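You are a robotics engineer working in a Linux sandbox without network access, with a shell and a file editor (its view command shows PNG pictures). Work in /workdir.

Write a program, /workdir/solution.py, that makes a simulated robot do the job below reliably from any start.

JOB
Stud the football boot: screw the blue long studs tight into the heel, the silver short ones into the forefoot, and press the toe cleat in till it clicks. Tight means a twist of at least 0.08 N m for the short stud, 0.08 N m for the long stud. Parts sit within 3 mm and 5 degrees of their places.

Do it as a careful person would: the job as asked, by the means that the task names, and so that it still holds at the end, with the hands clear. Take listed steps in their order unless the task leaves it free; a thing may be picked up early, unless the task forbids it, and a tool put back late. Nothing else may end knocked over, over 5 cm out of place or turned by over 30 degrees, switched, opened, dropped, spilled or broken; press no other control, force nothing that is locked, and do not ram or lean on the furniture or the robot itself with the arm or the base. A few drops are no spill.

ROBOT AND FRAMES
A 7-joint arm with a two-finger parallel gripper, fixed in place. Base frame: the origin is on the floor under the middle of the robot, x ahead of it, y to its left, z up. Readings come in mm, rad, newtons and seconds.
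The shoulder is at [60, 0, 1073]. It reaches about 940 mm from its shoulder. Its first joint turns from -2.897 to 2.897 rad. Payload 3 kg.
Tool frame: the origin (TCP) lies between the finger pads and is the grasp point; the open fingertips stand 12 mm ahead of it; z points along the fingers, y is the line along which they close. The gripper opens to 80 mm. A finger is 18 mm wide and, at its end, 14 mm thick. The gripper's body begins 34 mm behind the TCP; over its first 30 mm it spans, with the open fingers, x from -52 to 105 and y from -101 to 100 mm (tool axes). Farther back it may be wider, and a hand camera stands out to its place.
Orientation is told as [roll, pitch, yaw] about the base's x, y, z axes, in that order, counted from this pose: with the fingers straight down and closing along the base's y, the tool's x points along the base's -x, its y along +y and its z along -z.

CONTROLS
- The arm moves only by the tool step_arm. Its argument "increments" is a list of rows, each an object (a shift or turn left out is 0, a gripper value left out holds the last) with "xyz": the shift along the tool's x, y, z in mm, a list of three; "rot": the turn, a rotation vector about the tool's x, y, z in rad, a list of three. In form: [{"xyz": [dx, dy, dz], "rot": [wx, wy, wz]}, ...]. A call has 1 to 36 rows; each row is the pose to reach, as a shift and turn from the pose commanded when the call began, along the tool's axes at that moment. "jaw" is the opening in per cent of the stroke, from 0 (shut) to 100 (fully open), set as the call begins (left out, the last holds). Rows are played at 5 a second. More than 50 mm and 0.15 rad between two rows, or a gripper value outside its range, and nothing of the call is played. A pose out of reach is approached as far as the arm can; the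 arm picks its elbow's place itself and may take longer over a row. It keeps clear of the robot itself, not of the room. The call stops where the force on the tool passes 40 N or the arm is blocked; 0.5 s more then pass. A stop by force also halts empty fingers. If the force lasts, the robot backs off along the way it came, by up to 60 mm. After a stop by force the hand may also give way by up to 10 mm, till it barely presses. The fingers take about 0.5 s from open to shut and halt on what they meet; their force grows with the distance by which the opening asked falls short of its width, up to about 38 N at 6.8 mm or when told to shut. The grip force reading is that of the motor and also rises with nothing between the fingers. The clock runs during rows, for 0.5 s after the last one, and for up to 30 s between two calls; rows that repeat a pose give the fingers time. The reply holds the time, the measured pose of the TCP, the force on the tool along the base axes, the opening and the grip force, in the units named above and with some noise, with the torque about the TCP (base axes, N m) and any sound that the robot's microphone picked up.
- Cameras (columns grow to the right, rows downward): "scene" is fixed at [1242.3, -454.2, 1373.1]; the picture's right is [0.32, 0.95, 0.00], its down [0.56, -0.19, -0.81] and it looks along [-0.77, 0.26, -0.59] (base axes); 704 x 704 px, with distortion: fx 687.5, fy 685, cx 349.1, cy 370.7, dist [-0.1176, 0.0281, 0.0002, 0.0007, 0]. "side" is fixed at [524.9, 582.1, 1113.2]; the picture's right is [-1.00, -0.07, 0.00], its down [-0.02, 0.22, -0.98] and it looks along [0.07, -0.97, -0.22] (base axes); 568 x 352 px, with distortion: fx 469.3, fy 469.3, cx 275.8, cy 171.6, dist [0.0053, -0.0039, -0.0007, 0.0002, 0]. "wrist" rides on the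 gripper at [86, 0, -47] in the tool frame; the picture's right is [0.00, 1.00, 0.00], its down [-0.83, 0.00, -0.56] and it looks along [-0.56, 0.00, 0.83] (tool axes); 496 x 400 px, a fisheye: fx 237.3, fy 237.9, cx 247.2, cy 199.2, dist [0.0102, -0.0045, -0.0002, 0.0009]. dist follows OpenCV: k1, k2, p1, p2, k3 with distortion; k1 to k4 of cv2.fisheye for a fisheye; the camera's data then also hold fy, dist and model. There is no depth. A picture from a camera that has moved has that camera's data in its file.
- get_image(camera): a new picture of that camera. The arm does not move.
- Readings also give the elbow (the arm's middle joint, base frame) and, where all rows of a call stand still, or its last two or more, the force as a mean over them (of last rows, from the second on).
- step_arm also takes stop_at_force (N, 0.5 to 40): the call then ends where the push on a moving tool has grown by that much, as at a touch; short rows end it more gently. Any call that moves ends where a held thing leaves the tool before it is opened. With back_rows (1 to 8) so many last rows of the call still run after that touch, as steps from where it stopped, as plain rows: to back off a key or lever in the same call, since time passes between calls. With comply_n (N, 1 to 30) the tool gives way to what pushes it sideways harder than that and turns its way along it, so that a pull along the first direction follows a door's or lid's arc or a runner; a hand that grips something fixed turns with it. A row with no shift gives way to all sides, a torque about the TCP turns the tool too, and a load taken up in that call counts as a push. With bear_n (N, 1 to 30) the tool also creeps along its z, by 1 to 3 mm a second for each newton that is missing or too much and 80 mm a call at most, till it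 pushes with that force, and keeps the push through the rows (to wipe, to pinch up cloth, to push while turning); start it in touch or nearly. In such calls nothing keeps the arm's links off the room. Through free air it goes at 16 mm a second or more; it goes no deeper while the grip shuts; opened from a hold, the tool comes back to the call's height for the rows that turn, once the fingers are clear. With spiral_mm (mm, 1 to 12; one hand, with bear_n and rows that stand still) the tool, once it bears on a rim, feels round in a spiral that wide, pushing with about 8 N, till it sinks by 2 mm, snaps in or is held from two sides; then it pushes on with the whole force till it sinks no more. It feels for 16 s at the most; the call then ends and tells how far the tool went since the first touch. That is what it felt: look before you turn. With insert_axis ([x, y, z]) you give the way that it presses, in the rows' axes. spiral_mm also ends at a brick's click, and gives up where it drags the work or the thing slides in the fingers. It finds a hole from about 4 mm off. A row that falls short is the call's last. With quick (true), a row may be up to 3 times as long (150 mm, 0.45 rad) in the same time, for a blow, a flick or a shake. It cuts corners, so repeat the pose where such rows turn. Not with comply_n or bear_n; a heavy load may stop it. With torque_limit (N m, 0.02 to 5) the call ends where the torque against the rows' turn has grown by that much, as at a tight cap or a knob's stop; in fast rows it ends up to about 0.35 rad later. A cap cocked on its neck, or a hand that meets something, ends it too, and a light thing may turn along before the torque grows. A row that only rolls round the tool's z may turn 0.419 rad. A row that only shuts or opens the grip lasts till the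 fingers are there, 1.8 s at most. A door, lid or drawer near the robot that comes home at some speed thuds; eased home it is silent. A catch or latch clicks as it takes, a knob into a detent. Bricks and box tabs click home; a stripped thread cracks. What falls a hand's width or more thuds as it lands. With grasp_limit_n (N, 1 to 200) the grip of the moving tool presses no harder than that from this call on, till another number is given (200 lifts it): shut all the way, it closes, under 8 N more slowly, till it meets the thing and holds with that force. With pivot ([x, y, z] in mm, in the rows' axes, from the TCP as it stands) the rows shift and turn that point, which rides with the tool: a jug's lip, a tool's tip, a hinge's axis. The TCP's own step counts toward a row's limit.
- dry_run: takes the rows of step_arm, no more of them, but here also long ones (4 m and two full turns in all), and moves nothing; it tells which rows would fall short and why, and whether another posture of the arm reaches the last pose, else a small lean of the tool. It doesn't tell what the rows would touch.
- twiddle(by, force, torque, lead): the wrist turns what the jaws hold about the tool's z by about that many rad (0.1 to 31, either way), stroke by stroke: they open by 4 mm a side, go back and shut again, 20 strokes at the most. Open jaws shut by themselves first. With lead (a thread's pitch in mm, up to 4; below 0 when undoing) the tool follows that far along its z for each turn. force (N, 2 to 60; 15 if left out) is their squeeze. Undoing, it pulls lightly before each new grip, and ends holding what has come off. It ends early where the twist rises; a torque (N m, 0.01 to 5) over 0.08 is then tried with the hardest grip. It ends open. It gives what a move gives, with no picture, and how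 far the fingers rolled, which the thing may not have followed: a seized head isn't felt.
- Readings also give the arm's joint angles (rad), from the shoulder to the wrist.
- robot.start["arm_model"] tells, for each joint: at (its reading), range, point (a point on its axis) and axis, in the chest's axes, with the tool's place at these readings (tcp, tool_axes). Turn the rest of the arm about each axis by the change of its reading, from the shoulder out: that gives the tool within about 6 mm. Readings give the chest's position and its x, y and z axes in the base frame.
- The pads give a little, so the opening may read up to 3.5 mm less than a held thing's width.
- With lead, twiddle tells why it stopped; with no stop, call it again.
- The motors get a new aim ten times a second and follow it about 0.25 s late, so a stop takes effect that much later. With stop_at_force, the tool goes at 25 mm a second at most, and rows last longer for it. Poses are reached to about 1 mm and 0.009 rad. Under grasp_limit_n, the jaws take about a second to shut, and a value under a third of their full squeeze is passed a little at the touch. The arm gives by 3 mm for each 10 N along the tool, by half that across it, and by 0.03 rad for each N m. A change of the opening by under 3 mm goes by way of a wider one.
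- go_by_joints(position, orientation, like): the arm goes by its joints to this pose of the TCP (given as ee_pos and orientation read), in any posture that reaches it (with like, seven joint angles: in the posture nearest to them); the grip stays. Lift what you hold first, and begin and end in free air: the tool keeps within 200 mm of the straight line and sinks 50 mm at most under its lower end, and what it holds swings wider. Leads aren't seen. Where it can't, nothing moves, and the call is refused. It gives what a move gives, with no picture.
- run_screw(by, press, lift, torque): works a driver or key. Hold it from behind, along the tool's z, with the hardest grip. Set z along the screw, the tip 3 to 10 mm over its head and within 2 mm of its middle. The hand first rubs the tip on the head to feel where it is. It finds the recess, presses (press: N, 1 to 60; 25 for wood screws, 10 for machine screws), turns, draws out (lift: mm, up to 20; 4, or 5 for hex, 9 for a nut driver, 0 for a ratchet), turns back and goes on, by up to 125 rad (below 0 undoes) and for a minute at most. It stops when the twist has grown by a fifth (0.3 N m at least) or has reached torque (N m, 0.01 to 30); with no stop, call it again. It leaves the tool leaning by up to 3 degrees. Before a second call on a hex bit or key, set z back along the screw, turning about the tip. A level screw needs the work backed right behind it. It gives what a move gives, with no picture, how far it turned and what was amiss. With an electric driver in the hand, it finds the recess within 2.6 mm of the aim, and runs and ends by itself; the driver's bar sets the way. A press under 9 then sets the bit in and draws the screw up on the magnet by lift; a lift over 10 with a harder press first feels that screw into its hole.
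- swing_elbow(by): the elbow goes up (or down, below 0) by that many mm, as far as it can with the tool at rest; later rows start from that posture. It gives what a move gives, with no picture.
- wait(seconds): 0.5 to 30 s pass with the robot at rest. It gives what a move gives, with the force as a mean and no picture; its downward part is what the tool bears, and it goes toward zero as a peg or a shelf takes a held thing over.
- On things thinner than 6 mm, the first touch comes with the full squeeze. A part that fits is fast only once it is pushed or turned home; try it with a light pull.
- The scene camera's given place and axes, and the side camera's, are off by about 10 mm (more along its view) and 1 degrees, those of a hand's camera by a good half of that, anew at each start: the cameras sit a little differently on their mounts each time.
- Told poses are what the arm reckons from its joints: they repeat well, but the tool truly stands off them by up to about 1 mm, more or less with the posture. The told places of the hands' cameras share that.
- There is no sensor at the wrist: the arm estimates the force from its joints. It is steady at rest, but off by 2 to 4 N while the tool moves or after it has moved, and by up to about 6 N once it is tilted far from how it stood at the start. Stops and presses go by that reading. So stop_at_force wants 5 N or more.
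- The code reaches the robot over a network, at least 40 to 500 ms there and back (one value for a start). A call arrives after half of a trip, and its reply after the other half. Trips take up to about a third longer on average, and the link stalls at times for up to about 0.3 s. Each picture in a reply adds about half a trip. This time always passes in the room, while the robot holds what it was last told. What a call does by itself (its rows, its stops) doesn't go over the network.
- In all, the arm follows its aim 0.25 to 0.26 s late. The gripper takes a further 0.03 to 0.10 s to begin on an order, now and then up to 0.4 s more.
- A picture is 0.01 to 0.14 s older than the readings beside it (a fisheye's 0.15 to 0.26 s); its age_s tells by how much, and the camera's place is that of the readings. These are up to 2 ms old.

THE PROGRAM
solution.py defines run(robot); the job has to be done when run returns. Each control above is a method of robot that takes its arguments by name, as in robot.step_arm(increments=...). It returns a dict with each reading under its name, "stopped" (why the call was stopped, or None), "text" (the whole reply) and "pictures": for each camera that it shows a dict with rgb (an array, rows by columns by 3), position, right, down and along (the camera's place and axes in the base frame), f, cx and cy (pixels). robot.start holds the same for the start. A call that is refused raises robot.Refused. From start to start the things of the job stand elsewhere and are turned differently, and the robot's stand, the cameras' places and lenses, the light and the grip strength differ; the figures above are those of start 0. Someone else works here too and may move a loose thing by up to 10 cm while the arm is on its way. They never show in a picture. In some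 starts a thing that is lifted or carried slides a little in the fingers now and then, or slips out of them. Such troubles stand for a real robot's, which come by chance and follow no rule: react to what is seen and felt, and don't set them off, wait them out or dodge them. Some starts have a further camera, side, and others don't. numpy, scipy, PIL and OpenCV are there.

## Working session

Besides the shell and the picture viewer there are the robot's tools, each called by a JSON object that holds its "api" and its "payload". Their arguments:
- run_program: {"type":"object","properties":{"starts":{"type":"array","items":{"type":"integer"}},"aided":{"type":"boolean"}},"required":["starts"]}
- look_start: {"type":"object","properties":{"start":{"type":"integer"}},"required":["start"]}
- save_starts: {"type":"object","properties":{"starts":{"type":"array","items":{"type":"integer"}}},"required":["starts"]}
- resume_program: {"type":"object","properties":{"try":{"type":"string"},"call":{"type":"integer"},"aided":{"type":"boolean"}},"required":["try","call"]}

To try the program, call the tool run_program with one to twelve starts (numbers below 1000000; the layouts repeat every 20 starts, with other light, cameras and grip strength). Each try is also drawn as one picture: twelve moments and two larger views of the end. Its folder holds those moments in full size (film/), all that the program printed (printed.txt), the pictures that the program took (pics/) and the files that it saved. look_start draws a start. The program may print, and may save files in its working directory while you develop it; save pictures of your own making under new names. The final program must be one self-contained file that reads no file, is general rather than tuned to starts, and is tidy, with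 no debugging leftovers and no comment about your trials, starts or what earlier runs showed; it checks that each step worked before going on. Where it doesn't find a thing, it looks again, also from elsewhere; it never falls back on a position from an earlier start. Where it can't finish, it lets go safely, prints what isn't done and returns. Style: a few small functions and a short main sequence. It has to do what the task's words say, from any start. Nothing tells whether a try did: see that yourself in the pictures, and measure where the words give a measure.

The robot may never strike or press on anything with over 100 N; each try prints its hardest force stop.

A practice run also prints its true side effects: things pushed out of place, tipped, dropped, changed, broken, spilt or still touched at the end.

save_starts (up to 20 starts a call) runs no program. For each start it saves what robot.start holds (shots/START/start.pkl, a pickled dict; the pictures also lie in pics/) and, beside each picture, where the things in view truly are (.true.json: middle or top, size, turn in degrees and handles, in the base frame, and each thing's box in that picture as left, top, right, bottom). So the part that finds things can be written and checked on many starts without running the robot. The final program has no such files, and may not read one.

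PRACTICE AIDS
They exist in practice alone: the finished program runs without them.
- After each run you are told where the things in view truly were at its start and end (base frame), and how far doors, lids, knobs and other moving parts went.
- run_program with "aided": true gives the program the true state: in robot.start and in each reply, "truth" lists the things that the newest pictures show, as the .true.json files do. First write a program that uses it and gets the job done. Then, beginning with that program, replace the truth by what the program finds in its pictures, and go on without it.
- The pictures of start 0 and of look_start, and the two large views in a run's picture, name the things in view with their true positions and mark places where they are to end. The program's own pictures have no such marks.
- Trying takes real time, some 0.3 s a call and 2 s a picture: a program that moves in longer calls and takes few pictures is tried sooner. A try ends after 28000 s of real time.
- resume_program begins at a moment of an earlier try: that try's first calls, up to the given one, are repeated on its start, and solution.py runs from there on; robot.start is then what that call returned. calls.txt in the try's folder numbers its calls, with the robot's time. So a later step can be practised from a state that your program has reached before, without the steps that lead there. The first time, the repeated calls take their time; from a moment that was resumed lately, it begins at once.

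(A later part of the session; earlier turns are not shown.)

```bash
cd /workdir && ls && wc -l src/*.py && ls runs | tail -20
```

```text
blocks.pkl
build.sh
c1.py
c2.py
cal.py
ds.py
eng.py
exp2.py
exp_base.py
fix.pkl
head.py
k2.py
kin.py
lib.py
mont.py
o1.txt
o2.txt
par.sh
pics
runs
shots
solution.py
src
srch.py
start0
t1.py
t2.py
t3.py
t4.py
t5.py
t6.py
t7.py
t8.py
v
vis.py
x_collect.py
x_dev.py
z.py
  249 src/a_base.py
  146 src/b_find.py
  128 src/c_parts.py
  151 src/d_bench.py
   86 src/e_plan.py
  207 src/f_job.py
  967 total
023_start60
023_start61
023_start62
023_start63
023_start64
023_start65
023_start66
023_start67
023_start68
024_start70
024_start71
024_start72
024_start73
024_start75
024_start76
024_start77
024_start78
024_start79
025_start81
025_start86
```

```bash
cd /workdir && cat src/a_base.py src/f_job.py src/x_dev.py 2>/dev/null; cat build.sh
```

```text
"""Stud a football boot: long studs into the heel, short ones into the forefoot, then the toe cleat.

Lengths are in mm and angles in rad, in the robot's base frame unless a comment says otherwise.
"""
from collections import namedtuple
from functools import cached_property
from itertools import product

import cv2
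import numpy as np
from scipy.optimize import least_squares
from scipy.spatial import ConvexHull
from scipy.spatial.transform import Rotation

rad = np.radians
UP = np.array([0., 0., 1.])
SHOULDER = np.array([60., 0., 1073.])
REACH = 712.  # from the shoulder to the wrist
TABLE = 720.
BLOCK_TOP = TABLE + 16
SOLE = TABLE + 145
BLOCK_HALVES, BOOT_HALVES = np.array([85, 45]), np.array([135, 65])
# The four forefoot sockets follow the two of the heel; the toe slot is last. The boot's x points to its toe.
SEATS = np.array([[-89.4, 26.5, 0], [-89.4, -26.5, 0], [18.7, 32.6, 0], [18.7, -34.8, 0],
                  [72.7, 37.2, 0], [72.7, -32.5, 0], [109.2, 5.2, 0]])
STEPS = ['long stud'] * 2 + ['short stud'] * 4 + ['toe cleat']
HOLES = np.array([[-60, -22, 0], [-20, -22, 0], [20, -22, 0], [60, -22, 0], [-60, 22, 0], [-20, 22, 0.]])
BLOCK_SLOT = np.array([45, 22, 0.])


class Trouble(Exception):
    """A step did not go as planned."""


class Lost(Exception):
    """There is no way to go on."""


# ---------------------------------------------------------------- geometry

class Pose(namedtuple('Pose', 'p R')):
    """A place and a rotation matrix."""

    def world(self, points):
        return np.asarray(points) @ self.R.T + self.p

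    def local(self, points):
        return (np.asarray(points) - self.p) @ self.R

    def inside(self, pose):
        return Pose(self.local(pose.p), self.R.T @ pose.R)

    def carrying(self, pose):
        return Pose(self.world(pose.p), self.R @ pose.R)

    def shifted(self, by):
        return Pose(self.p + by, self.R)


def unit(v):
    return v / np.linalg.norm(v)


def turn(vector):
    return Rotation.from_rotvec(vector).as_matrix()


def wrap(angle, about=0., period=2 * np.pi):
    return about + (angle - about + period / 2) % period - period / 2


def bearing(v):
    return np.arctan2(v[1], v[0])


def azimuth(p):
    return bearing(p[:2] - SHOULDER[:2])


def gap(a, b):
    """Horizontal distance."""
    return np.linalg.norm(a[..., :2] - b[..., :2], axis=-1)


def level(p, z):
    return np.array([p[0], p[1], z])


def beyond(pose, halves, points):
    """How far points are outside an oblong."""
    return (abs(pose.local(points))[..., :2] - halves).max(-1)


def grid(half_x, half_y, step):
    x, y = np.meshgrid(np.arange(-half_x, half_x + 1e-6, step), np.arange(-half_y, half_y + 1e-6, step))
    return np.dstack([x, y, 0 * x])


def tool(heading, pitch=0., side=0.):
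    """Fingers down, the camera towards heading; a positive pitch lifts the camera's side."""
    return Rotation.from_euler('ZYX', [heading, -pitch, side + np.pi]).as_matrix()


def tool_angles(R):
    return np.array([bearing(R[:, 0]), np.arcsin(R[2, 0]), np.arctan2(-R[2, 1], -R[2, 2])])


def posture(pose):
    """Wrist, its hinge's axis, elbow and whether the joints allow it, with the elbow at its highest."""
    z = pose.R[:, 2]
    flange = pose.p - 207 * z
    out = unit(np.cross(np.cross(z, flange - SHOULDER), z))
    for _ in range(8):
        wrist = flange - 88 * out
        span = np.linalg.norm(wrist - SHOULDER)
        along = (wrist - SHOULDER) / span
        lift = unit(UP - along[2] * along)
        bend = np.arccos(min((393 ** 2 + span ** 2 - 327 ** 2) / (2 * 393 * span), 1))
        forearm = along * np.cos(bend + .21) - lift * np.sin(bend + .21)
        ahead = unit(forearm - (forearm @ z) * z)
        out = unit(out + ahead * np.sign(ahead @ out))
    elbow = wrist - 393 * (along * np.cos(bend) - lift * np.sin(bend))
    hinge = np.arctan2(forearm @ out, forearm @ z)
    roll = wrap(azimuth(pose.p) + np.pi - bearing(pose.R[:, 0]), -.78)
    return wrist, np.cross(out, z), elbow, 290 < span < REACH and hinge > -.45 and -3.5 < roll < 1.9


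def within_reach(pose):
    """The pose, drawn in towards the robot as far as need be."""
    while np.linalg.norm(posture(pose)[0] - SHOULDER) > REACH:
        pose = pose.shifted(-3 * unit(level(pose.p - SHOULDER, 0)))
    return pose


# ---------------------------------------------------------------- the arm

class View:
    """A picture and its camera; mount corrects the told camera pose (shift and turn in its own axes)."""

    def __init__(self, picture, mount=np.zeros(6)):
        self.picture, self.rgb = picture, picture['rgb']
        axes = Rotation.from_matrix(np.array([picture['right'], picture['down'], picture['along']]).T)
        self.told = Pose(np.array(picture['position'], float), axes.as_matrix())
        self.correct(mount)

    def correct(self, mount):
        self.camera = Pose(self.told.world(mount[:3]), self.told.R @ turn(mount[3:]))

    @cached_property
    def edges(self):
        return edge_field(self.rgb, .8, 2.5, .012)

    def project(self, points):
        pic, k, q = self.picture, self.picture['dist'], self.camera.local(points)
        r = np.hypot(q[..., 0], q[..., 1]) + 1e-9
        if pic['model'] == 'fisheye':
            t = np.arctan2(r, q[..., 2])
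            scale = t * np.polyval([*k[3::-1], 1], t * t) / r
        else:
            depth = np.maximum(q[..., 2], 1)
            scale = np.polyval([k[1], k[0], 1], np.minimum((r / depth) ** 2, 1.5)) / depth
        return q[..., :2] * scale[..., None] * [pic['f'], pic['fy']] + [pic['cx'], pic['cy']]

    def sees(self, points):
        """Which points are in the picture and not behind the hand."""
        u, v = np.moveaxis(self.project(points), -1, 0)
        height, width = self.rgb.shape[:2]
        inside = (u > 3) & (u < width - 4) & (v > 3) & (v < height - 4)
        if self.picture['model'] != 'fisheye':
            return inside
        u, v = u - self.picture['cx'], v - self.picture['cy']
        return inside & (np.hypot(u, v) < 250) & ((v < 50) | (abs(u) < 55) & (v < 135))

    def warp(self, points, image=None):
        return cv2.remap(self.rgb if image is None else image, self.project(points).astype(np.float32),
                         None, cv2.INTER_CUBIC, borderMode=cv2.BORDER_REPLICATE)


class Arm:
    def __init__(self, robot):
        self.robot, self.state, self.mount = robot, robot.start, np.zeros(6)

    @property
    def pose(self):
        R = Rotation.from_euler('xyz', self.state['orientation']).as_matrix() @ np.diag([-1, 1, -1])
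        return Pose(np.array(self.state['ee_pos'], float), R)

    @property
    def width(self):
        return self.state['gripper_width']

    def call(self, control, **args):
        self.state = getattr(self.robot, control)(**args)
        return self.state

    def look(self, camera='wrist'):
        picture = self.robot.get_image(camera=camera)['pictures'][camera]
        return View(picture, self.mount) if camera == 'wrist' else View(picture)

    def path(self, *goals, step=30.):
        """Poses on arcs about the robot through the goals, turning the way that the last joint allows."""
        stops, poses, roll = [], [], np.pi - self.state['joint angles'][6]
        for pose in (self.pose, *goals):
            heading, pitch, side = tool_angles(pose.R)
            way = azimuth(pose.p)
            near = not stops or abs(wrap(heading - way - roll)) < .3
            roll = wrap(heading - way, roll if near else rad(225))
            stops.append(np.array([gap(pose.p, SHOULDER), way, pose.p[2], roll, pitch, side]))
        for start, end in zip(stops, stops[1:]):
            change = end - start
            length = np.linalg.norm(change[:3] * [1, max(start[0], end[0]), 1])
            count = int(max(length / step, abs(change[[1, 3, 4, 5]]).sum() / .13)) + 1
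            poses += [Pose(np.array([SHOULDER[0] + r * np.cos(a), r * np.sin(a), z]), tool(a + roll, pitch, side))
                      for r, a, z, roll, pitch, side in np.linspace(start, end, count + 1)[1:]]
        return poses

    def follow(self, poses, **args):
        """Plays the poses; tells whether the call was stopped."""
        for first in range(0, len(poses), 22):
            now = self.pose
            rows = [dict(xyz=list(now.local(p)), rot=list(Rotation.from_matrix(now.R.T @ R).as_rotvec()))
                    for p, R in poses[first:first + 22]]
            if self.call('step_arm', increments=rows, **args)['stopped']:
                return True
        return False

    def miss(self, goal):
        turned = Rotation.from_matrix(goal.R.T @ self.pose.R).magnitude()
        return max(np.linalg.norm(goal.p - self.pose.p), 80 * turned)

    def move(self, goal, **args):
        if self.follow(self.path(goal), **args) or self.miss(goal) > 12:
            raise Trouble('the arm did not get where it was sent')

    def settle(self, goal):
        for _ in range(3):
            self.move(goal)
            if self.miss(goal) < .5:
                break

    def rise(self, by, **args):
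        self.move(self.pose.shifted(by * UP), **args)

    def touch(self, goal, step=1.):
        """Goes towards the goal till the hand meets something; tells whether it did."""
        return self.follow(self.path(goal, step=step), stop_at_force=5)

    def jaws(self, opening):
        self.call('step_arm', increments=[{}], jaw=opening / .8)


# ---------------------------------------------------------------- fetching a part

def search(bench, kind, least):
    """Looks closely at the likely spots, easiest first, till one holds a part of this kind."""
    for _ in range(10):
        likely = [part for part in bench.parts if part.kind == kind and part.fit or not part.fit
                  and part.score > least and (part.kind == 'long stud') == (kind == 'long stud')]
        if not likely:
            break
        guess = min(likely, key=lambda part: MOVES_LEFT[part.tilt] if part.fit else 5.5 - 8 * min(part.score, .55))
        found = [part for part in bench.inspect(guess.pose.p) if part.kind == kind]
        if found and min(gap(part.pose.p, guess.pose.p) for part in found) < 30:
            return min(found, key=lambda part: gap(part.pose.p, guess.pose.p))


def locate(bench, kind):
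    """A part of this kind, seen just now; where there is none, the table is looked over anew."""
    part = search(bench, kind, .22)
    if not part:
        bench.note_parts(bench.find_block(), bench.block.p)
        part = search(bench, kind, .2)
    for share in (0, .6, 1, 1.5):
        if not part:
            centre = bench.block.p + share * (bench.boot.p - bench.block.p)
            bench.note_parts(bench.look_round(centre, 0, TABLE + 170), centre)
            part = search(bench, kind, .2)
    if not part:
        raise Lost(f'no {kind} is to be found')
    return part


def lower(arm, goal, slack):
    """Lowers the hand to a pose; tells whether it came to rest on something no more than slack above it."""
    for _ in range(3):
        start = arm.pose.p[2]
        arm.touch(Pose(level(goal.p, min(goal.p[2] + slack + 3, start)), goal.R), 4)
        if arm.pose.p[2] < goal.p[2] + slack + 4:
            return arm.touch(goal)
    raise Trouble('the hand met something on its way down')


def take(bench, part, grip):
    """Picks a part up; returns its pose in the hand."""
    arm, pose = bench.arm, grip.pose
    bench.travel(pose.shifted(15 * UP), jaw=grip.opening / .8)
    arm.settle(Pose(level(pose.p, arm.pose.p[2]), pose.R))
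    bench.failed.append(pose)
    tips = pose.world(FINGER)[:, 2].min() - part.floor
    if tips < 1 and lower(arm, pose.shifted(-3 * UP), 5) or tips >= 1 and lower(arm, pose, 2):
        print('#touched', (arm.pose.p - pose.p).round(1))
        pose = Pose(level(pose.p, arm.pose.p[2] + .7), pose.R)
    arm.settle(pose)
    held = arm.pose.inside(part.pose)
    arm.jaws(0)
    print('#width', arm.width, 'expected', grip.width.round(1), 'force', arm.state['gripper_force'])
    if not 9 < arm.width < grip.width + 3:
        raise Trouble(f'the fingers missed the {part.kind}')
    bench.failed.pop()
    bench.parts = [other for other in bench.parts if other is not part]
    bench.holding = part, grip
    bench.chart()
    arm.rise(25)
    return held


def set_down(bench, pose):
    """Puts the held part down and notes where it should be."""
    arm, (part, grip) = bench.arm, bench.holding
    bench.travel(pose.shifted(15 * UP))
    arm.settle(Pose(level(pose.p, arm.pose.p[2]), pose.R))
    touched = lower(arm, pose.shifted(-4 * UP), 8)
    print('#set down', touched, (arm.pose.p - pose.p).round(1), arm.width)
    arm.rise(.4)
    arm.jaws(arm.width + 9)
    bench.holding = None
    bench.parts.append(part._replace(pose=pose.carrying(grip.pose.inside(part.pose)), tilt=0, floor=TABLE))
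    bench.chart()
    arm.rise(30)


def fetch(bench, kind):
    """Ends with a part of this kind upright in the fingers, after turning or moving it on the table as needed."""
    for _ in range(8):
        part = locate(bench, kind)
        grip = choose_grip(bench, part)
        if grip.release is None:
            return take(bench, part, grip)
        station = choose_station(bench, part, grip)
        take(bench, part, grip)
        set_down(bench, station)
    raise Trouble(f'the {kind} would not stand up')


# ---------------------------------------------------------------- fitting it

def seat_pose(bench, seat, foot):
    """The hand's pose with the held part's foot on its seat, leaning no more than the reach asks."""
    target = bench.boot.world(SEATS[seat])
    outward = unit(level(target - SHOULDER, 0))
    headings = bearing(bench.boot.R[:, 1]) + rad([0, 180]) if STEPS[seat] == 'toe cleat' else [bearing(-outward)]
    for lean, heading in product(rad(np.arange(10)), headings):
        R = turn(lean * np.cross(outward, UP)) @ tool(heading)
        pose = Pose(target - R @ foot, R)
        if posture(pose.shifted(20 * UP))[3]:
            return pose
    raise Lost('the boot is out of reach')


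def see_seat(view, boot, seat):
    """How far from its expected place a socket or the slot is seen, and how clearly."""
    plane = grid(30, 30, .5) + SEATS[seat]
    outline = SLOT if STEPS[seat] == 'toe cleat' else SOCKET
    point, score = summit(outline_fit(plane_edges(view, boot.world(plane), .5), outline, .5), plane, SEATS[seat], 6)
    return boot.R @ (point - SEATS[seat]), score


def offer(bench, seat, held):
    """Sets the held part's foot on its seat."""
    arm = bench.arm
    pose = seat_pose(bench, seat, np.array([held.p[0], 0, held.p[2] + FOOT]))
    bench.travel(pose.shifted(20 * UP))
    arm.settle(pose.shifted(18 * UP))
    view = arm.look()
    off, score = see_seat(view, bench.boot, seat)
    print('#seat', seat, (off @ pose.R).round(1), round(score, 2), 'lean', np.degrees(np.arccos(-pose.R[2, 2])).round())
    if not lower(arm, pose.shifted(-8 * UP), 11):
        raise Trouble(f'the {STEPS[seat]} did not meet the boot')
    print('#contact', (arm.pose.p - pose.p).round(1))


def screw_in(bench):
    arm, rolled = bench.arm, 0
    bench.holding = None
    for torque in (.15, .15, .15, .12, .12):
        reply = arm.call('twiddle', by=15, lead=.8, torque=torque)
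        rolled += reply['fingers rolled']
        print('#twiddle', round(rolled, 1), reply['ee_pos'], reply['stopped'])
        if 'torque asked for' in (reply['stopped'] or ''):
            if abs(reply['fingers rolled']) < 1:
                return
        elif reply['stopped']:
            break
    raise Trouble('the stud did not screw tight')


def press_in(bench):
    arm = bench.arm
    for force in (8, 16, 26):
        heard = arm.call('step_arm', increments=[{}] * 8, bear_n=force).get('heard')
        print('#press', force, heard, arm.pose.p)
        arm.rise(.3 * force)
        if heard:
            bench.holding = None
            arm.jaws(arm.width + 10)
            return
    raise Trouble('the cleat did not click')


def check_seated(bench, seat):
    kind, point = STEPS[seat], bench.boot.world(SEATS[seat])
    bench.arm.rise(40)
    views = bench.look_round(point, 25, SOLE + 65)
    tries = [fit_part(kind, 0, point - depth * UP, views, point[2]) for depth in (7, 5.5, 4, 2.5, 0)]
    print('#seated', [(round(part.score), round(float(part.fit), 2), round(float(gap(part.pose.p, point)), 1)) for part in tries])
    bench.fitted.append(tries[1])
    bench.chart()


def let_go(bench):
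    """Ends a step that went wrong with the fingers empty and clear."""
    arm = bench.arm
    arm.rise(30)
    if bench.holding and arm.width > 5:
        part, grip = bench.holding
        upright = grip._replace(release=np.degrees(tool_angles(grip.pose.R)[1]), rest=part.tilt)
        set_down(bench, choose_station(bench, part, upright))
    bench.holding = None


def fit(bench, seat):
    for attempt in range(6):
        try:
            offer(bench, seat, fetch(bench, STEPS[seat]))
            (press_in if STEPS[seat] == 'toe cleat' else screw_in)(bench)
            return check_seated(bench, seat)
        except Trouble as trouble:
            print(f'{trouble}; trying again')
            print('#', bench.arm.state['text'][:700])
            let_go(bench)
    raise Lost(f'the {STEPS[seat]} would not go in')


def run(robot):
    arm, done = Arm(robot), 0
    try:
        arm.move(Pose(SHOULDER + 550 * unit(level(arm.pose.p - SHOULDER, 0)), arm.pose.R))
        arm.call('swing_elbow', by=200)
        bench = Bench(arm)
        for seat in range(len(STEPS)):
            fit(bench, seat)
            done += 1
        print('The boot is studded.')
    except (Trouble, Lost, robot.Refused) as trouble:
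        print(f'Not done: {", ".join(STEPS[done:])} ({trouble}).')
    arm.follow(arm.path(within_reach(Pose(level(arm.pose.p, TABLE + 300), arm.pose.R))))
#!/bin/bash
# usage: build.sh [extra files]; lines with print('#...') are dev-only
cd /workdir; cat src/[a-f]_*.py "$@" > solution.py; cp solution.py lib.py
```

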